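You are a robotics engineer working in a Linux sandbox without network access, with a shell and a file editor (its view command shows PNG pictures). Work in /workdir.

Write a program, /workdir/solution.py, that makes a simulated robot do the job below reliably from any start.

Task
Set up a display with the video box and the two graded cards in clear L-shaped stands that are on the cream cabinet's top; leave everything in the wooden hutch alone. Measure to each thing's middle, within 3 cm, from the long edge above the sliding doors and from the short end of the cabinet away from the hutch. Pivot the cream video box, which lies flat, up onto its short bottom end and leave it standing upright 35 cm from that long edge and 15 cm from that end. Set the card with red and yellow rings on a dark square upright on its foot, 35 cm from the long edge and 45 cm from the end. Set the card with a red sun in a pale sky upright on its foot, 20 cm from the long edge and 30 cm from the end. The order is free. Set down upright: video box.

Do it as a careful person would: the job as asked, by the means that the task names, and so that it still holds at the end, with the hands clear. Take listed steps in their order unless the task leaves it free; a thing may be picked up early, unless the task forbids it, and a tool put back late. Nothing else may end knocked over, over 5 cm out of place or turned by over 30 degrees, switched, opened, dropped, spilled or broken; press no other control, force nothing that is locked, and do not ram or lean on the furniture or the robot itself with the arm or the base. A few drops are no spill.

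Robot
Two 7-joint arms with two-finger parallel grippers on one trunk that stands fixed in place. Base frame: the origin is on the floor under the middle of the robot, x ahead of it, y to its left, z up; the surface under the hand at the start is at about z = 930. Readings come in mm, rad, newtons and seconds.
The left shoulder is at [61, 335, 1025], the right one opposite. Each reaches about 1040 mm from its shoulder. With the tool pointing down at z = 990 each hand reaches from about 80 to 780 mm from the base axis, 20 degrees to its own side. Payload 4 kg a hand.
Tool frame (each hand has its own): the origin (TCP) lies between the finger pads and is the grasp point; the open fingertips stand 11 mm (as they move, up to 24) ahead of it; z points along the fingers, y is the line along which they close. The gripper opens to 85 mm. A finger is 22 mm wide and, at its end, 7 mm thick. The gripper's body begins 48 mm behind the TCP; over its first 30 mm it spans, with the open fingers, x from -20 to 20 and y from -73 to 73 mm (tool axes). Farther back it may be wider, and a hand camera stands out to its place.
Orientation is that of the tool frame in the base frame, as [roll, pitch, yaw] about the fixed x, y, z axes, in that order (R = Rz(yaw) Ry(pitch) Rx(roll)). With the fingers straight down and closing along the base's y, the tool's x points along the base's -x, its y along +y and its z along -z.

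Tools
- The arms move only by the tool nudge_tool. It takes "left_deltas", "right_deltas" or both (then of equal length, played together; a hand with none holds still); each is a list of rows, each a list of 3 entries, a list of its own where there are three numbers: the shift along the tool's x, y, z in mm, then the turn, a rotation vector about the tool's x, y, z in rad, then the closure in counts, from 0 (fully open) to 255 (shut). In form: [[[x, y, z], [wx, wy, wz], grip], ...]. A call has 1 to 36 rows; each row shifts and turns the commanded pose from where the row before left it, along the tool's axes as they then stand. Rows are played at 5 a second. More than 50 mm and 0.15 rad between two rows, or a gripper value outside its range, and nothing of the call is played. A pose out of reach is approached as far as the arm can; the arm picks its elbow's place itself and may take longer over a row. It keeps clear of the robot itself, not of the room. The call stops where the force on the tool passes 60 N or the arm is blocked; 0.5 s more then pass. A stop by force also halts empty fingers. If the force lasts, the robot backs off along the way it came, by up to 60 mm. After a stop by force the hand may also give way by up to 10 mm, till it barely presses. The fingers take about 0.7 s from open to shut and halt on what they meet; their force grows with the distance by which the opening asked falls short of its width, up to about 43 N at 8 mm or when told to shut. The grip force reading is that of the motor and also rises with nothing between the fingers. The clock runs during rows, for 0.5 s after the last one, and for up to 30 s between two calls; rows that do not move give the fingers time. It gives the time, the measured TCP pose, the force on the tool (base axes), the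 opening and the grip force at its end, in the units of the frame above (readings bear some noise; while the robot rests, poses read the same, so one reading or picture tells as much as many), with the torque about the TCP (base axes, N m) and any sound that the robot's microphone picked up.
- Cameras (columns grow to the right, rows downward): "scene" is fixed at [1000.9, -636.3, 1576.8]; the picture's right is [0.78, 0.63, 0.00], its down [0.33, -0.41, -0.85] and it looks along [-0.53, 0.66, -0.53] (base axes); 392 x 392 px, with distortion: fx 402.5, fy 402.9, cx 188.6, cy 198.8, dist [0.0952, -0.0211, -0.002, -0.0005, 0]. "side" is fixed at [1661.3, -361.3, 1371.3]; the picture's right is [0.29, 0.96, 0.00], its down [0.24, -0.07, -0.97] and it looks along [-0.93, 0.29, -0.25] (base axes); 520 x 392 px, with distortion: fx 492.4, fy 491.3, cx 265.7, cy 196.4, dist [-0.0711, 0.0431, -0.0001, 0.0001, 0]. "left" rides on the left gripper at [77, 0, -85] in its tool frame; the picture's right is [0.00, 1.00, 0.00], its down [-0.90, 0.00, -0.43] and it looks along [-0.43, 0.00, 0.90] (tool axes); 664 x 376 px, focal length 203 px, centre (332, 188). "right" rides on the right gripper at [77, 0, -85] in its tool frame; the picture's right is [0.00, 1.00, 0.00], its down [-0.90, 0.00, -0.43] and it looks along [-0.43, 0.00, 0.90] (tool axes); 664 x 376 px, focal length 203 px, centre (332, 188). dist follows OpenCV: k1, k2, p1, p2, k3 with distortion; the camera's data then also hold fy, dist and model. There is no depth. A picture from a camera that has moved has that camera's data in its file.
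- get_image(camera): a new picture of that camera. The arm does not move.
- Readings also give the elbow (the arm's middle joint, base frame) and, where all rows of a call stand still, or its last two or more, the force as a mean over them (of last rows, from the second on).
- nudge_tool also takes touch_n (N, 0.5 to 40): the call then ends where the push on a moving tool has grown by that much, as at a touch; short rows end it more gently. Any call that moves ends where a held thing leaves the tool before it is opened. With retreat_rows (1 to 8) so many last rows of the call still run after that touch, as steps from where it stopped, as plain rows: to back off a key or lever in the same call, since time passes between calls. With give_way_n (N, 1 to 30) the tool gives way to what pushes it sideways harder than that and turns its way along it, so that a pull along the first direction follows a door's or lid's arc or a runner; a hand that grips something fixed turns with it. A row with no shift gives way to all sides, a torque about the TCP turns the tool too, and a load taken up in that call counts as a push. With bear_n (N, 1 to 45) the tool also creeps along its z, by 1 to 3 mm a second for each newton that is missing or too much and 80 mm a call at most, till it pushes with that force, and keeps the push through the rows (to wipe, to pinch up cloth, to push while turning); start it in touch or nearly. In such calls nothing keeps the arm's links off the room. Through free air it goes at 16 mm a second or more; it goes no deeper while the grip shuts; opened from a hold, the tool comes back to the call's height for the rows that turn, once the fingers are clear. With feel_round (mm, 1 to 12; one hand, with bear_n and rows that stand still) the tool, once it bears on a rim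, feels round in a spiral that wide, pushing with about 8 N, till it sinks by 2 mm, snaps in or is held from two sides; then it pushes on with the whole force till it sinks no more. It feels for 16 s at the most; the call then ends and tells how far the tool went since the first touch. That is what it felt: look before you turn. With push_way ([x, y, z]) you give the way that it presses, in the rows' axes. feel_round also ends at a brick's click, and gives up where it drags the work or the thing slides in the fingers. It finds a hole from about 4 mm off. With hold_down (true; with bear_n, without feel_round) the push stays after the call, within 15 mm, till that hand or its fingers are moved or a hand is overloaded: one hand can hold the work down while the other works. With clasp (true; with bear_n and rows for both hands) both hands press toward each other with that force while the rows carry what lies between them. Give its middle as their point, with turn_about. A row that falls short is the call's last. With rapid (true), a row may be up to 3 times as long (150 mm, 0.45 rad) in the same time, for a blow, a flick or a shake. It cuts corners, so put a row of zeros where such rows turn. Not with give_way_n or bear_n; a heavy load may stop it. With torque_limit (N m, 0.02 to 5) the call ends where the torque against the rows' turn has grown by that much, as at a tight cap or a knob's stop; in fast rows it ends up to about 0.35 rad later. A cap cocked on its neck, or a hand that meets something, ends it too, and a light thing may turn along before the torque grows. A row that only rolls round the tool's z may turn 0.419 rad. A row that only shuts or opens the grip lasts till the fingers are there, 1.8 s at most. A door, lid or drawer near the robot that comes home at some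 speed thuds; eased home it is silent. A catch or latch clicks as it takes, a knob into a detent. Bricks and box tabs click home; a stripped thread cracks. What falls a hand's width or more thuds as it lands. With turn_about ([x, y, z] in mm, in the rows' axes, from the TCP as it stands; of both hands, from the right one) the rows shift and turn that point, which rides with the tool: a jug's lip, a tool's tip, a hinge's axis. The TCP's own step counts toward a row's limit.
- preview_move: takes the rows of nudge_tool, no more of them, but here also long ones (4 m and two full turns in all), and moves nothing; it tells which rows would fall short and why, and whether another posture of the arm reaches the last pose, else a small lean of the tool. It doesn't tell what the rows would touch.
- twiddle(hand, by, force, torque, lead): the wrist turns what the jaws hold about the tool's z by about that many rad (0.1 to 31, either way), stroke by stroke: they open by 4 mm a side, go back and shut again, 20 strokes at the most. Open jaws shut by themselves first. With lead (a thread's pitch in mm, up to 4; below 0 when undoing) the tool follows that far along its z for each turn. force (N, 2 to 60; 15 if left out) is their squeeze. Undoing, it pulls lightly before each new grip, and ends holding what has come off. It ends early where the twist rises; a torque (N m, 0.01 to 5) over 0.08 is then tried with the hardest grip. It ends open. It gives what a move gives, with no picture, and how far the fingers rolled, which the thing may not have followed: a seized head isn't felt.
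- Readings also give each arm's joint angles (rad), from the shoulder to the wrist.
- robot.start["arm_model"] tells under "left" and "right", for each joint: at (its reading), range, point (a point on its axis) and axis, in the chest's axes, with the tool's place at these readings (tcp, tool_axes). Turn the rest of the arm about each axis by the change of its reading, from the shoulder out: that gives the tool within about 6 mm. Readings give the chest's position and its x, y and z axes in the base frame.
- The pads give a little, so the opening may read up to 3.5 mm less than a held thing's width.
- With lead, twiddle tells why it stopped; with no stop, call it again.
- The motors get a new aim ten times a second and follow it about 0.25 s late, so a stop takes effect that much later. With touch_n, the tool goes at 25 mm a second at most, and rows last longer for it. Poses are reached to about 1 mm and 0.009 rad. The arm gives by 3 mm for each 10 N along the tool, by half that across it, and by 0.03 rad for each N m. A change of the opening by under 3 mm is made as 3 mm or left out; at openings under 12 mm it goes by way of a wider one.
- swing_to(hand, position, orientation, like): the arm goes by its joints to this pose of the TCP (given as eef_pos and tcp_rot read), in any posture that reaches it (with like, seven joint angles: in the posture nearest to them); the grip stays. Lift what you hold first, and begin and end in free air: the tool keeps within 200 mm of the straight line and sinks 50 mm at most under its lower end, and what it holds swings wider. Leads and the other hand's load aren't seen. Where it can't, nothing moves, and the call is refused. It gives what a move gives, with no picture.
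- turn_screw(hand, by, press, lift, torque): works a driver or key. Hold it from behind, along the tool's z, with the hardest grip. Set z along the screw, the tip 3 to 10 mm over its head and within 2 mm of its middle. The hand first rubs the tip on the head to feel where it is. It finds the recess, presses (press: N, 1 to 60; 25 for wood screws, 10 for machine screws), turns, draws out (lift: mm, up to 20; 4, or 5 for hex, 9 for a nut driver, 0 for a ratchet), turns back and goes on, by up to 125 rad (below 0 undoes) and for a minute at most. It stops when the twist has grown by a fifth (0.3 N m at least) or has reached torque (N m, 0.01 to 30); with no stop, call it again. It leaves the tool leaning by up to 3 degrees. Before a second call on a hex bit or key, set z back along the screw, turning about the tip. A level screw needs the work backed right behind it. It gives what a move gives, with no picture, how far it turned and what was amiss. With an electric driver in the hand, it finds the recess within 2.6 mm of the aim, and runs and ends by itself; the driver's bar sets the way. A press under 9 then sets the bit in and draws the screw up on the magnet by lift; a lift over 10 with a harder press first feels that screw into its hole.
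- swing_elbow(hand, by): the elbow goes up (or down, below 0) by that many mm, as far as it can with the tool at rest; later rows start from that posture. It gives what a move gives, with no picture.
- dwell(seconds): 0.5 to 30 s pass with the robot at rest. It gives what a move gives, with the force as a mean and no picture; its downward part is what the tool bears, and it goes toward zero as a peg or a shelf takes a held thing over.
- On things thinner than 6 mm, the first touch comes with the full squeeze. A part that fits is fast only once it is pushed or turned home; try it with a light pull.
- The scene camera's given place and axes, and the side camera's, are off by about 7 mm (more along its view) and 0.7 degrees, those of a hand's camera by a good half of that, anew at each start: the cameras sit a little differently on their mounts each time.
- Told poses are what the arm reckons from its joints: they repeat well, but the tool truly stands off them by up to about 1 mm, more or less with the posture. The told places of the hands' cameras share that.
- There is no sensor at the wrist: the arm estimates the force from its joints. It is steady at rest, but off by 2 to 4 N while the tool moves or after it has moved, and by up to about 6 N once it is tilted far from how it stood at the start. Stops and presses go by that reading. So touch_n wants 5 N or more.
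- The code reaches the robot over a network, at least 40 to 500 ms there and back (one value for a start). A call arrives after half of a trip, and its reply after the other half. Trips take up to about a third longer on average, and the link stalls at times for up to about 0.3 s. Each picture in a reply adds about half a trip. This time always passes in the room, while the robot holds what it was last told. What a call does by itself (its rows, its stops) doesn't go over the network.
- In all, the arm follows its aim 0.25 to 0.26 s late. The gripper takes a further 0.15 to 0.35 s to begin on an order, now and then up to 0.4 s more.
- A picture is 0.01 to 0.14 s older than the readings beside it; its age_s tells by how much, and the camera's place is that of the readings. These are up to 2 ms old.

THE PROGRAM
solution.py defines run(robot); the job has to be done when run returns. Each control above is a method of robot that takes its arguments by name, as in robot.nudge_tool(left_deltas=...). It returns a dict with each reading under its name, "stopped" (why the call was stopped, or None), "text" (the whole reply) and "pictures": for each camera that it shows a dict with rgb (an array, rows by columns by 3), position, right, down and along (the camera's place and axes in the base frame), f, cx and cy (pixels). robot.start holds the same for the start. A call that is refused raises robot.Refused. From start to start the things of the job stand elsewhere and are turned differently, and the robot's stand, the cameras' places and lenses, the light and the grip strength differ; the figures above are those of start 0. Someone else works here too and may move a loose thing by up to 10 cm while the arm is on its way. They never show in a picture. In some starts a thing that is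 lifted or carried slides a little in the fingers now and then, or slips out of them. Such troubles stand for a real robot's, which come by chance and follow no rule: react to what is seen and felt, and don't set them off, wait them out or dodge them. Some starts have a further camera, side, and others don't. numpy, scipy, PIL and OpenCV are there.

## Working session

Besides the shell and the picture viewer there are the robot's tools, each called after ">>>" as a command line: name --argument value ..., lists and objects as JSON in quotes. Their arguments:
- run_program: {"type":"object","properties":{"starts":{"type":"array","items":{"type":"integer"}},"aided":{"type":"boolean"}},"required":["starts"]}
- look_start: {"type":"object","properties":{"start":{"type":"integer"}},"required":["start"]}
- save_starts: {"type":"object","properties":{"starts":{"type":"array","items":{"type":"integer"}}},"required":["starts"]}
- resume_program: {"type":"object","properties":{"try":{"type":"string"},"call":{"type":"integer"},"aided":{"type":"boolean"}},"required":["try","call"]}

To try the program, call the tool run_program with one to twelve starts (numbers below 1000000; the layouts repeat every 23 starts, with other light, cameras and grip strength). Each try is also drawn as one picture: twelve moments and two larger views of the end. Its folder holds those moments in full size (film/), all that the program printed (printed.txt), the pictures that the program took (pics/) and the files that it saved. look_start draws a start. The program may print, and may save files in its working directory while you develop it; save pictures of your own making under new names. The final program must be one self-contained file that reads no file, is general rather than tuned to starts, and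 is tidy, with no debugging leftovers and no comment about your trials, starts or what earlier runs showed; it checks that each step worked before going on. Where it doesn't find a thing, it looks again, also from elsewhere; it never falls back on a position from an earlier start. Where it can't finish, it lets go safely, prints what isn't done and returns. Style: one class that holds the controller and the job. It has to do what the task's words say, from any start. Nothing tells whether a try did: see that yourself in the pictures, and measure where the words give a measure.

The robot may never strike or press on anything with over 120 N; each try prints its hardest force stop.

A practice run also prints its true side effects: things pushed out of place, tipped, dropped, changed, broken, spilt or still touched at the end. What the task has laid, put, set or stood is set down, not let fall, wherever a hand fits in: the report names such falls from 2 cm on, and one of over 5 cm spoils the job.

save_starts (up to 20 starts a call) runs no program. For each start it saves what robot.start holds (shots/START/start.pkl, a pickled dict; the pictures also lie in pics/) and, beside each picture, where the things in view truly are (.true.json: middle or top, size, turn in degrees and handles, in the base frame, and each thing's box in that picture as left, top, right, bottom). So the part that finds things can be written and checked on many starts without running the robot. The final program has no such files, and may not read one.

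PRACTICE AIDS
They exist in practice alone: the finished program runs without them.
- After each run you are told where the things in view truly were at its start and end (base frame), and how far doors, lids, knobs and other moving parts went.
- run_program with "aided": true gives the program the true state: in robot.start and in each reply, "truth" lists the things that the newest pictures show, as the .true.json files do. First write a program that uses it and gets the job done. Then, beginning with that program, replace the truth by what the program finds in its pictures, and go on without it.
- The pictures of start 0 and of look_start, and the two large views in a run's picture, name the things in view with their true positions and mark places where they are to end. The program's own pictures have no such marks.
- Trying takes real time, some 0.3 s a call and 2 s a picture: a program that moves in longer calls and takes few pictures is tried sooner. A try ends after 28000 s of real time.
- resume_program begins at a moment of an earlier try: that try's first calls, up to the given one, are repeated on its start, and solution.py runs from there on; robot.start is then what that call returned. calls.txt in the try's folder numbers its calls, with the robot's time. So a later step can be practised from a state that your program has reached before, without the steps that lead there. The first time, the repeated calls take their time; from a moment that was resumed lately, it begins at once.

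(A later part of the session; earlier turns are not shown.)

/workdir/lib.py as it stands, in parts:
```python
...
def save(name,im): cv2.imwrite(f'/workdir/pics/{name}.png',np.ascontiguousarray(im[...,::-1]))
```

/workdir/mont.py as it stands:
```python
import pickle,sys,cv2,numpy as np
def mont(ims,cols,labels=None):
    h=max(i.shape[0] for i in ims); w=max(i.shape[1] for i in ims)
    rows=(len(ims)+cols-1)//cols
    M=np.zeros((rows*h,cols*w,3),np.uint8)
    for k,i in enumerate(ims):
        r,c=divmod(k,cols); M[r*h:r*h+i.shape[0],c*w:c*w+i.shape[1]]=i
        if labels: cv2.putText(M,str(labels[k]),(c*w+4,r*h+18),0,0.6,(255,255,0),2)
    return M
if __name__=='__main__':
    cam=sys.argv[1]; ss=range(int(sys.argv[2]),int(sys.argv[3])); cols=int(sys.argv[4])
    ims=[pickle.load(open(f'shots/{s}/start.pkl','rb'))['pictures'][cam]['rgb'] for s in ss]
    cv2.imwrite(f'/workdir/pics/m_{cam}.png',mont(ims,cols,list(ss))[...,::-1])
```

```bash
cd /workdir && cat > events.py <<'EOF'
import pickle,sys,glob,numpy as np
def events(run):
    L=pickle.load(open(run+'/log.pkl','rb'))
    known=[]
    print('==',run,len(L))
    last=None
    for e in L:
        for t in e['truth']:
            if 'centre' not in t: continue
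            c=np.array(t['centre'])
            ks=[k for k in known if k['name']==t['name']]
            same=[k for k in ks if np.abs(np.array(k['centre'])-c).max()<3 and abs((k['yaw']-t['yaw']+180)%360-180)<4 and abs(k['tilt']-t['tilt'])<3]
            if not same:
                if len(ks)>=(2 if 'card' in t['name'] else 1):
                    k=min(ks,key=lambda k:np.linalg.norm(np.array(k['centre'])-c))
                    st=e.get('state',{})
                    print(f"  #{e['n']} {e['clock']:.0f}s {e['call']} {e['tag'][-50:]}: {t['name'][:6]} -> {t['centre']} yaw {t['yaw']} tilt {t['tilt']} z {t.get('foot_top_z')}", 'prev seen', k['n'], k['centre'],k['yaw'])
                known.append(dict(t,n=e['n']))
            else:
                same[0]['n']=e['n']
for r in sys.argv[1:]: events(r)
EOF
python events.py runs/010_start{1,2,3,4,5,6,7,8,9,10,11,12} | cut -c1-200; grep -h -n "STOP\|refused\|False" runs/010_start*/printed.txt | cut -c1-170 | head -60
```

```text
== runs/010_start1 135
  #35 77s nudge_tool /pivot:: video  -> [480.0, -129.0, 1022.0] yaw -68.0 tilt 24 z [930.0, 1114.0] prev seen 34 [410.0, -120.0, 943.0] -90.0
  #36 80s nudge_tool /pivot:: video  -> [514.0, -114.0, 1025.0] yaw -50.0 tilt 1 z [930.0, 1121.0] prev seen 35 [480.0, -129.0, 1022.0] -68.0
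  #48 105s nudge_tool /carry:video box: video  -> [693.0, -146.0, 1025.0] yaw -30.0 tilt 0 z [930.0, 1120.0] prev seen 47 [514.0, -114.0, 1025.0] -50.0
  #84 172s nudge_tool /carry:rings card: graded -> [637.0, 154.0, 1013.0] yaw 23.0 tilt 0 z [944.0, 1082.0] prev seen 83 [712.0, 26.0, 999.0] -124.0
  #85 175s nudge_tool /carry:rings card: graded -> [699.0, 151.0, 1013.0] yaw 25.0 tilt 0 z [944.0, 1082.0] prev seen 84 [637.0, 154.0, 1013.0] 23.0
  #86 177s nudge_tool /carry:rings card/set_down:left: graded -> [699.0, 151.0, 999.0] yaw 25.0 tilt 0 z [930.0, 1067.0] prev seen 85 [699.0, 151.0, 1013.0] 25.0
  #100 210s nudge_tool /carry:sun card: graded -> [620.0, 7.0, 1007.0] yaw 167.0 tilt 0 z [938.0, 1076.0] prev seen 99 [712.0, 26.0, 999.0] -124.0
  #101 214s nudge_tool /carry:sun card: graded -> [551.0, 0.0, 1008.0] yaw 136.0 tilt 0 z [939.0, 1077.0] prev seen 100 [620.0, 7.0, 1007.0] 167.0
  #102 216s nudge_tool /carry:sun card/set_down:right: graded -> [551.0, 0.0, 999.0] yaw 136.0 tilt 0 z [930.0, 1068.0] prev seen 101 [551.0, 0.0, 1008.0] 136.0
== runs/010_start2 118
  #30 62s nudge_tool /pivot:: video  -> [430.0, -176.0, 1023.0] yaw -79.0 tilt 25 z [931.0, 1115.0] prev seen 29 [360.0, -170.0, 943.0] -90.0
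  #31 65s nudge_tool /pivot:: video  -> [468.0, -166.0, 1025.0] yaw -70.0 tilt 0 z [930.0, 1120.0] prev seen 30 [430.0, -176.0, 1023.0] -79.0
  #42 88s nudge_tool /carry:video box: video  -> [652.0, -200.0, 1039.0] yaw -70.0 tilt 0 z [944.0, 1134.0] prev seen 41 [468.0, -166.0, 1025.0] -70.0
  #43 90s nudge_tool /carry:video box/set_down:left: video  -> [652.0, -200.0, 1025.0] yaw -70.0 tilt 0 z [930.0, 1120.0] prev seen 42 [652.0, -200.0, 1039.0] -70.0
  #60 130s nudge_tool /carry:rings card: graded -> [650.0, 99.0, 1012.0] yaw -130.0 tilt 0 z [943.0, 1081.0] prev seen 59 [771.0, -39.0, 999.0] 144.0
  #61 132s nudge_tool /carry:rings card/set_down:right: graded -> [650.0, 99.0, 999.0] yaw -130.0 tilt 0 z [930.0, 1068.0] prev seen 60 [650.0, 99.0, 1012.0] -130.0
  #78 172s nudge_tool /carry:sun card: graded -> [500.0, -50.0, 1014.0] yaw 144.0 tilt 0 z [945.0, 1083.0] prev seen 60 [650.0, 99.0, 1012.0] -130.0
  #79 174s nudge_tool /carry:sun card/set_down:left: graded -> [501.0, -51.0, 999.0] yaw 144.0 tilt 0 z [930.0, 1068.0] prev seen 78 [500.0, -50.0, 1014.0] 144.0
== runs/010_start3 124
  #38 84s nudge_tool /pivot:: video  -> [433.0, -133.0, 1024.0] yaw -58.0 tilt 25 z [932.0, 1116.0] prev seen 37 [360.0, -120.0, 943.0] -90.0
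  #39 87s nudge_tool /pivot:: video  -> [461.0, -109.0, 1025.0] yaw -30.0 tilt 0 z [930.0, 1120.0] prev seen 38 [433.0, -133.0, 1024.0] -58.0
  #51 112s nudge_tool /carry:video box: video  -> [650.0, -151.0, 1038.0] yaw -11.0 tilt 0 z [942.0, 1133.0] prev seen 50 [461.0, -109.0, 1025.0] -30.0
  #52 114s nudge_tool /carry:video box/set_down:right: video  -> [649.0, -150.0, 1025.0] yaw -10.0 tilt 0 z [930.0, 1120.0] prev seen 51 [650.0, -151.0, 1038.0] -11.0
  #65 144s nudge_tool /carry:rings card: graded -> [650.0, 150.0, 1012.0] yaw -163.0 tilt 0 z [943.0, 1081.0] prev seen 64 [769.0, 225.0, 999.0] -47.0
  #66 146s nudge_tool /carry:rings card/set_down:left: graded -> [650.0, 150.0, 999.0] yaw -163.0 tilt 0 z [930.0, 1067.0] prev seen 65 [650.0, 150.0, 1012.0] -163.0
  #82 182s nudge_tool /carry:sun card/take:left,sun card: graded -> [789.0, 231.0, 999.0] yaw 2.0 tilt 0 z [930.0, 1068.0] prev seen 81 [769.0, 225.0, 999.0] -47.0
  #83 190s nudge_tool /carry:sun card: graded -> [728.0, 26.0, 1012.0] yaw -23.0 tilt 0 z [942.0, 1081.0] prev seen 65 [650.0, 150.0, 1012.0] -163.0
  #84 196s nudge_tool /carry:sun card: graded -> [508.0, -6.0, 1013.0] yaw -38.0 tilt 0 z [944.0, 1082.0] prev seen 64 [382.0, 129.0, 999.0] 157.0
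  #85 198s nudge_tool /carry:sun card/set_down:left: graded -> [509.0, -6.0, 999.0] yaw -38.0 tilt 0 z [930.0, 1068.0] prev seen 84 [508.0, -6.0, 1013.0] -38.0
== runs/010_start4 126
  #40 95s nudge_tool /pivot:: video  -> [431.0, -179.0, 1022.0] yaw -68.0 tilt 25 z [930.0, 1113.0] prev seen 39 [360.0, -170.0, 943.0] -90.0
  #41 98s nudge_tool /pivot:: video  -> [462.0, -165.0, 1025.0] yaw -51.0 tilt 1 z [930.0, 1121.0] prev seen 40 [431.0, -179.0, 1022.0] -68.0
  #58 140s nudge_tool /carry:video box: video  -> [650.0, -201.0, 1038.0] yaw -31.0 tilt 1 z [943.0, 1134.0] prev seen 57 [462.0, -165.0, 1025.0] -51.0
  #59 142s nudge_tool /carry:video box/set_down:right: video  -> [651.0, -200.0, 1026.0] yaw -32.0 tilt 1 z [930.0, 1121.0] prev seen 58 [650.0, -201.0, 1038.0] -31.0
  #74 177s nudge_tool /carry:rings card: graded -> [650.0, 99.0, 1012.0] yaw 114.0 tilt 0 z [943.0, 1082.0] prev seen 73 [812.0, 68.0, 999.0] 170.0
  #75 179s nudge_tool /carry:rings card/set_down:left: graded -> [649.0, 99.0, 999.0] yaw 114.0 tilt 0 z [930.0, 1068.0] prev seen 74 [650.0, 99.0, 1012.0] 114.0
  #87 206s nudge_tool /carry:sun card: graded -> [607.0, -46.0, 1011.0] yaw 170.0 tilt 0 z [942.0, 1080.0] prev seen 74 [650.0, 99.0, 1012.0] 114.0
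  #88 210s nudge_tool /carry:sun card: graded -> [500.0, -50.0, 1013.0] yaw 170.0 tilt 0 z [944.0, 1082.0] prev seen 87 [607.0, -46.0, 1011.0] 170.0
  #89 212s nudge_tool /carry:sun card/set_down:left: graded -> [500.0, -51.0, 999.0] yaw 170.0 tilt 0 z [930.0, 1068.0] prev seen 88 [500.0, -50.0, 1013.0] 170.0
== runs/010_start5 111
  #31 66s nudge_tool /pivot:: video  -> [478.0, -176.0, 1023.0] yaw -79.0 tilt 24 z [931.0, 1115.0] prev seen 30 [410.0, -170.0, 943.0] -90.0
  #32 69s nudge_tool /pivot:: video  -> [516.0, -166.0, 1025.0] yaw -70.0 tilt 0 z [930.0, 1121.0] prev seen 31 [478.0, -176.0, 1023.0] -79.0
  #44 96s nudge_tool /carry:video box: video  -> [700.0, -201.0, 1038.0] yaw -70.0 tilt 0 z [943.0, 1134.0] prev seen 43 [516.0, -166.0, 1025.0] -70.0
  #45 98s nudge_tool /carry:video box/set_down:left: video  -> [701.0, -201.0, 1025.0] yaw -70.0 tilt 0 z [930.0, 1120.0] prev seen 44 [700.0, -201.0, 1038.0] -70.0
  #60 133s nudge_tool /carry:rings card: graded -> [700.0, 99.0, 1012.0] yaw -130.0 tilt 1 z [943.0, 1081.0] prev seen 59 [828.0, -27.0, 999.0] 13.0
  #61 135s nudge_tool /carry:rings card/set_down:right: graded -> [700.0, 99.0, 999.0] yaw -130.0 tilt 1 z [930.0, 1068.0] prev seen 60 [700.0, 99.0, 1012.0] -130.0
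  #76 172s nudge_tool /carry:sun card: graded -> [550.0, -52.0, 1015.0] yaw 13.0 tilt 0 z [947.0, 1084.0] prev seen 59 [486.0, 95.0, 999.0] -90.0
  #77 174s nudge_tool /carry:sun card/set_down:left: graded -> [550.0, -53.0, 999.0] yaw 13.0 tilt 0 z [930.0, 1068.0] prev seen 76 [550.0, -52.0, 1015.0] 13.0
== runs/010_start6 198
  #34 86s nudge_tool /pivot:: video  -> [525.0, -91.0, 1018.0] yaw -55.0 tilt 30 z [930.0, 1107.0] prev seen 33 [460.0, -70.0, 943.0] -90.0
  #35 91s nudge_tool /pivot:: video  -> [559.0, -61.0, 1025.0] yaw -10.0 tilt 1 z [930.0, 1120.0] prev seen 34 [525.0, -91.0, 1018.0] -55.0
  #47 119s nudge_tool /carry:video box: video  -> [751.0, -100.0, 1038.0] yaw -10.0 tilt 1 z [943.0, 1133.0] prev seen 46 [559.0, -61.0, 1025.0] -10.0
  #48 121s nudge_tool /carry:video box/set_down:right: video  -> [751.0, -100.0, 1025.0] yaw -10.0 tilt 0 z [930.0, 1120.0] prev seen 47 [751.0, -100.0, 1038.0] -10.0
  #60 151s nudge_tool /carry:rings card: graded -> [747.0, 200.0, 999.0] yaw -127.0 tilt 0 z [930.0, 1068.0] prev seen 59 [856.0, 265.0, 999.0] -72.0
  #63 158s nudge_tool /carry:rings card/let_go:right: graded -> [851.0, 319.0, 999.0] yaw -71.0 tilt 0 z [930.0, 1067.0] prev seen 62 [856.0, 265.0, 999.0] -72.0
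== runs/010_start7 157
  #31 73s nudge_tool /pivot:: video  -> [429.0, -175.0, 1022.0] yaw -79.0 tilt 24 z [931.0, 1114.0] prev seen 30 [360.0, -170.0, 943.0] -90.0
  #32 77s nudge_tool /pivot:: video  -> [466.0, -164.0, 1025.0] yaw -70.0 tilt 0 z [930.0, 1120.0] prev seen 31 [429.0, -175.0, 1022.0] -79.0
  #43 102s nudge_tool /carry:video box: video  -> [649.0, -199.0, 1039.0] yaw -70.0 tilt 0 z [944.0, 1134.0] prev seen 42 [466.0, -164.0, 1025.0] -70.0
  #44 105s nudge_tool /carry:video box/set_down:left: video  -> [649.0, -199.0, 1025.0] yaw -70.0 tilt 0 z [930.0, 1121.0] prev seen 43 [649.0, -199.0, 1039.0] -70.0
  #54 129s swing_to /carry:rings card: graded -> [584.0, -48.0, 999.0] yaw -98.0 tilt 0 z [930.0, 1067.0] prev seen 53 [608.0, 4.0, 999.0] -97.0
26:   STOP 49 nudge_tool stopped in row 6 (right hand): the force on the tool changed by as much as was asked; the commanded pose now lies on the row's line, as far along
27:   STOP 50 nudge_tool stopped in row 5 (right hand): the force on the tool changed by as much as was asked; the commanded pose now lies on the row's line, as far along
30:[113s #53]   confirm ['video box', 'right'] -> False p=[645.0, -118.2, 1184.1] F=[2.0, -1.2, 0.7] w=85.2 g=0.1 (1s)
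33:[113s #53] carry ['video box'] -> False (95s)
59:   STOP 102 nudge_tool stopped in row 7 (right hand): the force on the tool changed by as much as was asked; the commanded pose now lies on the row's line, as far alon
60:   STOP 103 nudge_tool stopped in row 3 (right hand): the force on the tool changed by as much as was asked; the commanded pose now lies on the row's line, as far alon
26:   STOP 49 nudge_tool stopped in row 6 (right hand): the force on the tool changed by as much as was asked; the commanded pose now lies on the row's line, as far along
27:   STOP 50 nudge_tool stopped in row 5 (right hand): the force on the tool changed by as much as was asked; the commanded pose now lies on the row's line, as far along
30:[112s #53]   confirm ['video box', 'right'] -> False p=[645.3, -118.2, 1183.7] F=[0.0, -0.4, 0.9] w=84.8 g=0.1 (1s)
33:[112s #53] carry ['video box'] -> False (95s)
38:[153s #76]   confirm ['rings card', 'left'] -> False p=[591.3, 201.9, 1123.8] F=[-1.5, -5.7, 0.3] w=85.1 g=0.2 (1s)
41:[153s #76] carry ['rings card'] -> False (10s)
53:   STOP 109 nudge_tool stopped in row 6 (left hand): the force on the tool changed by as much as was asked; the commanded pose now lies on the row's line, as far along
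54:   STOP 110 nudge_tool stopped in row 6 (left hand): the force on the tool changed by as much as was asked; the commanded pose now lies on the row's line, as far along
57:[218s #113]   confirm ['rings card', 'left'] -> False p=[662.2, 142.4, 1137.0] F=[0.2, -3.0, -0.5] w=85.1 g=0.1 (1s)
60:[218s #113] carry ['rings card'] -> False (81s)
72:   STOP 148 nudge_tool stopped in row 5 (left hand): the force on the tool changed by as much as was asked; the commanded pose now lies on the row's line, as far along
73:   STOP 149 nudge_tool stopped in row 5 (left hand): the force on the tool changed by as much as was asked; the commanded pose now lies on the row's line, as far along
76:[296s #152]   confirm ['sun card', 'left'] -> False p=[519.6, 51.9, 1128.7] F=[1.7, -6.0, -0.1] w=85.1 g=0.2 (1s)
79:[296s #152] carry ['sun card'] -> False (83s)
40:   STOP 61 nudge_tool stopped in row 7 (right hand): the force on the tool changed by as much as was asked; the commanded pose now lies on the row's line, as far along
41:   STOP 62 nudge_tool stopped in row 6 (right hand): the force on the tool changed by as much as was asked; the commanded pose now lies on the row's line, as far along
33:[129s #55]   confirm ['rings card', 'right'] -> False p=[622.8, -53.5, 1114.5] F=[1.4, -1.9, -2.4] w=85.3 g=0.1 (2s)
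36:[129s #55] carry ['rings card'] -> False (55s)Traceback (most recent call last):
  File "/workdir/events.py", line 21, in <module>
    for r in sys.argv[1:]: events(r)
                           ~~~~~~^^^
  File "/workdir/events.py", line 17, in events
    print(f"  #{e['n']} {e['clock']:.0f}s {e['call']} {e['tag'][-50:]}: {t['name'][:6]} -> {t['centre']} yaw {t['yaw']} tilt {t['tilt']} z {t.get('foot_top_z')}", 'prev seen', k['n'], k['centre'],k['yaw'])
                        ^^^^^^^^^^^^^^^^
TypeError: unsupported format string passed to NoneType.__format__
```

```bash
cd /workdir && sed -i "s/{e\['clock'\]:.0f}s/{e['clock'] or 0:.0f}s/" events.py && python events.py runs/010_start{7,8,9,10,11,12} | cut -c1-200 | grep -v "set_down"; python - <<'EOF'
import pickle,numpy as np
for r,a,b in [(7,46,56),(6,55,66),(10,68,78)]:
    L=pickle.load(open(f'/workdir/runs/010_start{r}/log.pkl','rb'))
    print(r)
    for e in L:
        if a<=e['n']<=b:
            s=e['state']; print(e['n'],e['call'],e['clock'],e['tag'],s.get('left_eef_pos'),s.get('right_eef_pos'),[(t['centre'],t['yaw']) for t in e['truth'] if 'card' in t['name']])
EOF
```

```text
== runs/010_start7 157
  #31 73s nudge_tool /pivot:: video  -> [429.0, -175.0, 1022.0] yaw -79.0 tilt 24 z [931.0, 1114.0] prev seen 30 [360.0, -170.0, 943.0] -90.0
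  #32 77s nudge_tool /pivot:: video  -> [466.0, -164.0, 1025.0] yaw -70.0 tilt 0 z [930.0, 1120.0] prev seen 31 [429.0, -175.0, 1022.0] -79.0
  #43 102s nudge_tool /carry:video box: video  -> [649.0, -199.0, 1039.0] yaw -70.0 tilt 0 z [944.0, 1134.0] prev seen 42 [466.0, -164.0, 1025.0] -70.0
  #54 129s swing_to /carry:rings card: graded -> [584.0, -48.0, 999.0] yaw -98.0 tilt 0 z [930.0, 1067.0] prev seen 53 [608.0, 4.0, 999.0] -97.0
  #55 0s get_image /carry:rings card/confirm:rings card,right: graded -> [577.0, -62.0, 999.0] yaw -99.0 tilt 0 z [930.0, 1067.0] prev seen 54 [584.0, -48.0, 999.0] -98.0
  #96 225s nudge_tool /carry:rings card: graded -> [650.0, 100.0, 1012.0] yaw -159.0 tilt 0 z [943.0, 1081.0] prev seen 53 [608.0, 4.0, 999.0] -97.0
  #116 277s nudge_tool /carry:sun card: graded -> [499.0, -51.0, 1011.0] yaw 106.0 tilt 1 z [942.0, 1080.0] prev seen 95 [577.0, -62.0, 999.0] -99.0
== runs/010_start8 107
  #33 74s nudge_tool /pivot:: video  -> [481.0, -130.0, 1023.0] yaw -69.0 tilt 24 z [931.0, 1116.0] prev seen 32 [410.0, -120.0, 943.0] -90.0
  #34 77s nudge_tool /pivot:: video  -> [515.0, -111.0, 1025.0] yaw -50.0 tilt 0 z [930.0, 1120.0] prev seen 33 [481.0, -130.0, 1023.0] -69.0
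  #46 101s nudge_tool /carry:video box: video  -> [701.0, -150.0, 1040.0] yaw -30.0 tilt 1 z [944.0, 1135.0] prev seen 45 [515.0, -111.0, 1025.0] -50.0
  #58 123s nudge_tool /carry:rings card: graded -> [699.0, 149.0, 1012.0] yaw -162.0 tilt 1 z [943.0, 1081.0] prev seen 57 [601.0, 141.0, 999.0] -162.0
  #72 154s nudge_tool /carry:sun card: graded -> [550.0, 1.0, 1014.0] yaw 31.0 tilt 0 z [945.0, 1083.0] prev seen 57 [601.0, 141.0, 999.0] -162.0
== runs/010_start9 114
  #35 77s nudge_tool /pivot:: video  -> [534.0, -134.0, 1022.0] yaw -58.0 tilt 25 z [930.0, 1114.0] prev seen 34 [460.0, -120.0, 943.0] -90.0
  #36 81s nudge_tool /pivot:: video  -> [561.0, -109.0, 1025.0] yaw -30.0 tilt 0 z [930.0, 1120.0] prev seen 35 [534.0, -134.0, 1022.0] -58.0
  #48 106s nudge_tool /carry:video box: video  -> [750.0, -150.0, 1038.0] yaw -10.0 tilt 0 z [942.0, 1133.0] prev seen 47 [561.0, -109.0, 1025.0] -30.0
  #65 143s nudge_tool /carry:rings card: graded -> [747.0, 151.0, 1012.0] yaw 133.0 tilt 1 z [942.0, 1081.0] prev seen 64 [705.0, 69.0, 999.0] 133.0
  #78 171s nudge_tool /carry:sun card: graded -> [599.0, 0.0, 1012.0] yaw 135.0 tilt 0 z [943.0, 1081.0] prev seen 64 [705.0, 69.0, 999.0] 133.0
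== runs/010_start10 185
  #35 78s nudge_tool /pivot:: video  -> [480.0, -130.0, 1025.0] yaw -68.0 tilt 25 z [933.0, 1117.0] prev seen 34 [410.0, -120.0, 943.0] -90.0
  #36 80s nudge_tool /pivot:: video  -> [516.0, -112.0, 1026.0] yaw -50.0 tilt 0 z [931.0, 1121.0] prev seen 35 [480.0, -130.0, 1025.0] -68.0
  #48 104s nudge_tool /carry:video box: video  -> [694.0, -149.0, 1025.0] yaw -30.0 tilt 1 z [930.0, 1121.0] prev seen 47 [516.0, -112.0, 1026.0] -50.0
  #75 153s swing_to /carry:rings card: graded -> [569.0, 193.0, 999.0] yaw 152.0 tilt 0 z [930.0, 1067.0] prev seen 74 [627.0, 210.0, 999.0] 153.0
  #108 210s nudge_tool /carry:rings card: graded -> [695.0, 155.0, 1000.0] yaw 152.0 tilt 0 z [931.0, 1069.0] prev seen 74 [627.0, 210.0, 999.0] 153.0
  #146 280s nudge_tool /carry:sun card/take:left,sun card: graded -> [782.0, 26.0, 999.0] yaw -35.0 tilt 0 z [930.0, 1068.0] prev seen 145 [766.0, 32.0, 999.0] -84.0
  #147 288s nudge_tool /carry:sun card: graded -> [555.0, -4.0, 999.0] yaw -36.0 tilt 0 z [930.0, 1068.0] prev seen 107 [569.0, 193.0, 999.0] 152.0
== runs/010_start11 114
  #33 66s nudge_tool /pivot:: video  -> [429.0, -174.0, 1022.0] yaw -79.0 tilt 25 z [930.0, 1113.0] prev seen 32 [360.0, -170.0, 943.0] -90.0
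  #34 69s nudge_tool /pivot:: video  -> [467.0, -166.0, 1025.0] yaw -70.0 tilt 0 z [930.0, 1120.0] prev seen 33 [429.0, -174.0, 1022.0] -79.0
  #46 92s nudge_tool /carry:video box: video  -> [651.0, -200.0, 1038.0] yaw -69.0 tilt 0 z [943.0, 1134.0] prev seen 45 [467.0, -166.0, 1025.0] -70.0
  #59 121s nudge_tool /carry:rings card: graded -> [603.0, 126.0, 1012.0] yaw 79.0 tilt 0 z [943.0, 1081.0] prev seen 58 [616.0, -6.0, 999.0] 78.0
  #60 122s nudge_tool /carry:rings card: graded -> [650.0, 100.0, 1012.0] yaw 79.0 tilt 0 z [943.0, 1081.0] prev seen 59 [603.0, 126.0, 1012.0] 79.0
  #72 147s nudge_tool /carry:sun card: graded -> [500.0, -51.0, 1012.0] yaw 78.0 tilt 0 z [943.0, 1081.0] prev seen 71 [616.0, -6.0, 999.0] 78.0
== runs/010_start12 118
  #38 82s nudge_tool /pivot:: video  -> [433.0, -135.0, 1022.0] yaw -58.0 tilt 24 z [930.0, 1115.0] prev seen 37 [360.0, -120.0, 943.0] -90.0
  #39 86s nudge_tool /pivot:: video  -> [461.0, -109.0, 1025.0] yaw -30.0 tilt 0 z [930.0, 1120.0] prev seen 38 [433.0, -135.0, 1022.0] -58.0
  #51 111s nudge_tool /carry:video box: video  -> [649.0, -150.0, 1039.0] yaw -10.0 tilt 0 z [943.0, 1134.0] prev seen 50 [461.0, -109.0, 1025.0] -30.0
  #65 140s nudge_tool /carry:rings card: graded -> [651.0, 149.0, 1013.0] yaw 7.0 tilt 0 z [944.0, 1082.0] prev seen 64 [520.0, 190.0, 999.0] 7.0
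  #79 173s nudge_tool /carry:sun card: graded -> [499.0, -1.0, 1012.0] yaw -20.0 tilt 0 z [943.0, 1080.0] prev seen 64 [520.0, 190.0, 999.0] 7.0
7
46 nudge_tool 110.2 /carry:video box/let_go:left [619.1, -113.4, 1155.2] [200.3, -359.9, 1189.2] [([608.0, 4.0, 999.0], -97.0), ([745.0, -6.0, 999.0], 106.0)]
47 get_image None /carry:video box/confirm:video box,left None None [([608.0, 4.0, 999.0], -97.0), ([745.0, -6.0, 999.0], 106.0)]
48 swing_to 114.3 /carry:rings card [393.9, -124.2, 1199.3] [200.3, -359.9, 1189.2] [([608.0, 4.0, 999.0], -97.0), ([745.0, -6.0, 999.0], 106.0)]
49 swing_to 117.2 /carry:rings card [110.6, -84.3, 1137.0] [200.2, -359.9, 1189.2] [([608.0, 4.0, 999.0], -97.0), ([745.0, -6.0, 999.0], 106.0)]
50 swing_to 119.5 /carry:rings card [261.4, 126.5, 1143.3] [200.3, -359.8, 1189.2] [([608.0, 4.0, 999.0], -97.0), ([745.0, -6.0, 999.0], 106.0)]
51 swing_to 121.7 /carry:rings card [200.1, 360.5, 1189.4] [200.3, -359.8, 1189.2] [([608.0, 4.0, 999.0], -97.0), ([745.0, -6.0, 999.0], 106.0)]
52 swing_to 124.2 /carry:rings card [200.5, 360.1, 1189.4] [370.6, -297.6, 1213.8] [([608.0, 4.0, 999.0], -97.0), ([745.0, -6.0, 999.0], 106.0)]
53 swing_to 126.8 /carry:rings card [200.6, 360.1, 1189.4] [521.0, -191.4, 1186.9] [([608.0, 4.0, 999.0], -97.0), ([745.0, -6.0, 999.0], 106.0)]
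54 swing_to 129.4 /carry:rings card [200.5, 360.1, 1189.4] [622.8, -53.5, 1114.5] [([584.0, -48.0, 999.0], -98.0), ([745.0, -6.0, 999.0], 106.0)]
55 get_image None /carry:rings card/confirm:rings card,right None None [([577.0, -62.0, 999.0], -99.0), ([745.0, -6.0, 999.0], 106.0)]
56 swing_to 131.0 /survey: [200.5, 360.1, 1189.4] [622.7, -53.9, 1115.1] [([577.0, -62.0, 999.0], -99.0), ([745.0, -6.0, 999.0], 106.0)]
6
55 get_image None /carry:rings card/confirm:rings card,right None None [([619.0, 212.0, 999.0], -87.0), ([856.0, 265.0, 999.0], -72.0)]
56 nudge_tool 136.1 /carry:rings card [200.0, 359.7, 1189.1] [635.6, 147.2, 1064.8] [([619.0, 212.0, 999.0], -87.0), ([856.0, 265.0, 999.0], -72.0)]
57 nudge_tool 139.1 /carry:rings card [200.0, 359.7, 1189.1] [628.7, 195.0, 1037.4] [([619.0, 212.0, 999.0], -87.0), ([856.0, 265.0, 999.0], -72.0)]
58 get_image None /carry:rings card/confirm:rings card,right None None [([619.0, 212.0, 999.0], -87.0), ([856.0, 265.0, 999.0], -72.0)]
59 nudge_tool 143.0 /carry:rings card/take:right,rings card [200.1, 359.7, 1189.1] [628.6, 194.8, 1038.6] [([619.0, 212.0, 999.0], -87.0), ([856.0, 265.0, 999.0], -72.0)]
60 nudge_tool 150.7 /carry:rings card [200.0, 359.7, 1189.1] [746.0, 180.3, 1052.5] [([747.0, 200.0, 999.0], -127.0), ([856.0, 265.0, 999.0], -72.0)]
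61 nudge_tool 152.9 /carry:rings card/set_down:right [200.0, 359.7, 1189.1] [745.0, 180.2, 1052.3] [([746.0, 200.0, 999.0], -127.0), ([856.0, 265.0, 999.0], -72.0)]
62 nudge_tool 154.9 /carry:rings card/set_down:right [200.0, 359.7, 1189.1] [745.4, 180.3, 1052.2] [([747.0, 200.0, 999.0], -127.0), ([856.0, 265.0, 999.0], -72.0)]
63 nudge_tool 157.7 /carry:rings card/let_go:right [200.0, 359.7, 1189.1] [745.3, 180.3, 1052.0] [([747.0, 199.0, 999.0], -127.0), ([851.0, 319.0, 999.0], -71.0)]
64 nudge_tool 159.9 /carry:rings card/let_go:right [200.1, 359.7, 1189.1] [705.2, 113.0, 1096.5] [([747.0, 199.0, 999.0], -127.0), ([851.0, 319.0, 999.0], -71.0)]
65 get_image None /carry:rings card/confirm:rings card,right None None [([747.0, 199.0, 999.0], -127.0), ([851.0, 319.0, 999.0], -71.0)]
66 swing_to 169.3 /survey: [200.1, 359.7, 1189.1] [705.3, 113.1, 1096.6] [([747.0, 199.0, 999.0], -127.0), ([851.0, 319.0, 999.0], -71.0)]
10
68 swing_to 139.0 /survey: [200.3, 359.8, 1188.9] [199.9, -360.0, 1189.1] [([627.0, 210.0, 999.0], 153.0), ([766.0, 32.0, 999.0], -84.0)]
69 swing_to 141.3 /survey: [432.5, 133.8, 1239.0] [200.3, -360.0, 1189.1] [([627.0, 210.0, 999.0], 153.0), ([766.0, 32.0, 999.0], -84.0)]
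70 get_image None /survey: None None [([627.0, 210.0, 999.0], 153.0), ([766.0, 32.0, 999.0], -84.0)]
71 swing_to 144.4 /survey: [471.2, 129.3, 1218.0] [200.3, -359.9, 1189.1] [([627.0, 210.0, 999.0], 153.0), ([766.0, 32.0, 999.0], -84.0)]
72 swing_to 147.2 /survey: [518.0, 131.8, 1204.8] [200.3, -360.0, 1189.1] [([627.0, 210.0, 999.0], 153.0), ([766.0, 32.0, 999.0], -84.0)]
73 swing_to 150.0 /survey: [571.1, 144.1, 1198.4] [200.3, -359.9, 1189.1] [([627.0, 210.0, 999.0], 153.0), ([766.0, 32.0, 999.0], -84.0)]
74 get_image None /survey: None None [([627.0, 210.0, 999.0], 153.0), ([766.0, 32.0, 999.0], -84.0)]
75 swing_to 152.7 /carry:rings card [591.3, 201.9, 1123.8] [200.2, -360.0, 1189.1] [([569.0, 193.0, 999.0], 152.0), ([766.0, 32.0, 999.0], -84.0)]
76 get_image None /carry:rings card/confirm:rings card,left None None [([569.0, 193.0, 999.0], 152.0), ([766.0, 32.0, 999.0], -84.0)]
77 swing_to 155.8 /survey: [489.1, 38.6, 1180.2] [200.3, -360.0, 1189.1] [([569.0, 193.0, 999.0], 152.0), ([766.0, 32.0, 999.0], -84.0)]
78 swing_to 158.3 /survey: [436.8, 210.0, 1191.5] [200.1, -360.0, 1189.1] [([569.0, 193.0, 999.0], 152.0), ([766.0, 32.0, 999.0], -84.0)]
```

```bash
cd /workdir && cat > data.py <<'EOF'
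"""Collect (pictures, truth) sets from aided runs."""
import pickle,glob,numpy as np
def load(run):
    L=pickle.load(open(run+'/log.pkl','rb'))
    st={'box':None,'cards':[],'trinket':None,'corner':None}
    for e in L:
        for t in e['truth']:
            if t['name']=='trinket box': st['trinket']=t
            if t['name']=='cream cabinet top': st['corner']=(t['top'][0]-275,t['top'][1]-280)
    out={'run':run,'start':L[0]['pics'],'surveys':[],'confirms':[]}
    cur=None
    for e in L:
        for t in e['truth']:
            if t['name']=='video box': st['box']=t
        cs=[t for t in e['truth'] if 'card' in t['name']]
        if len(cs)==2: st['cards']=cs if st['cards'] else sorted(cs,key=lambda t:t['centre'][0])
        elif cs and st['cards']:
            k=int(np.argmin([np.linalg.norm(np.subtract(c['centre'],cs[0]['centre'])) for c in st['cards']]))
            st['cards']=[cs[0] if i==k else c for i,c in enumerate(st['cards'])]
        if e['call']=='get_image':
            cam=e['kw']['camera']; pic=e['pics'][cam]
            if 'survey' in e['tag']:
                if cur is None or len(cur['pics'])==5: cur={'pics':[],'cams':[],'n':e['n']}; out['surveys'].append(cur)
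                cur['pics'].append(pic); cur['cams'].append(cam); cur['truth']=dict(st)
            else:
                cur=None
                out['confirms'].append({'pic':pic,'cam':cam,'tag':e['tag'],'n':e['n'],'truth':dict(st),'things':e['things']})
    out['corner']=st['corner']
    return out
if __name__=='__main__':
    import sys
    D=[load(r) for r in sys.argv[2:]]
    for d in D: print(d['run'],len(d['surveys']),len(d['confirms']),d['corner'],d['surveys'][0]['truth']['trinket'] and d['surveys'][0]['truth']['trinket']['centre'])
    pickle.dump(D,open(sys.argv[1],'wb'))
EOF
python data.py d1.pkl runs/010_start{1,2,3,4,5,6,7,8,9,10,11,12} && python - <<'EOF'
import sys; sys.path.insert(0,'/workdir')
from lib import *
D=pickle.load(open('/workdir/d1.pkl','rb'))
ims=[];lab=[]
for d in D:
    for k in (1,4):
        ims.append(cv2.resize(d['surveys'][0]['pics'][k]['rgb'][:260],None,fx=0.75,fy=0.75,interpolation=cv2.INTER_AREA)); lab.append(d['run'][14:]+'.'+str(k))
save('a',mont(ims,4,lab))
EOF
```

```text
runs/010_start1 3 12 (350.0, -300.0) [850.0, 352.0, 960.0]
runs/010_start2 2 12 (300.0, -350.0) [800.0, 401.0, 960.0]
runs/010_start3 2 12 (300.0, -300.0) [800.0, 447.0, 960.0]
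runs/010_start4 2 12 (300.0, -350.0) [800.0, 301.0, 960.0]
runs/010_start5 2 12 (350.0, -350.0) [850.0, 356.0, 960.0]
runs/010_start6 6 9 (400.0, -250.0) [900.0, 473.0, 960.0]
runs/010_start7 3 13 (300.0, -350.0) [800.0, 136.0, 960.0]
runs/010_start8 2 12 (350.0, -300.0) [850.0, 370.0, 960.0]
runs/010_start9 2 12 (400.0, -300.0) [900.0, 120.0, 960.0]
runs/010_start10 5 13 (350.0, -300.0) [780.0, 280.0, 960.0]
runs/010_start11 2 12 (300.0, -350.0) [800.0, 293.0, 960.0]
runs/010_start12 2 12 (300.0, -300.0) [800.0, 443.0, 960.0]
```

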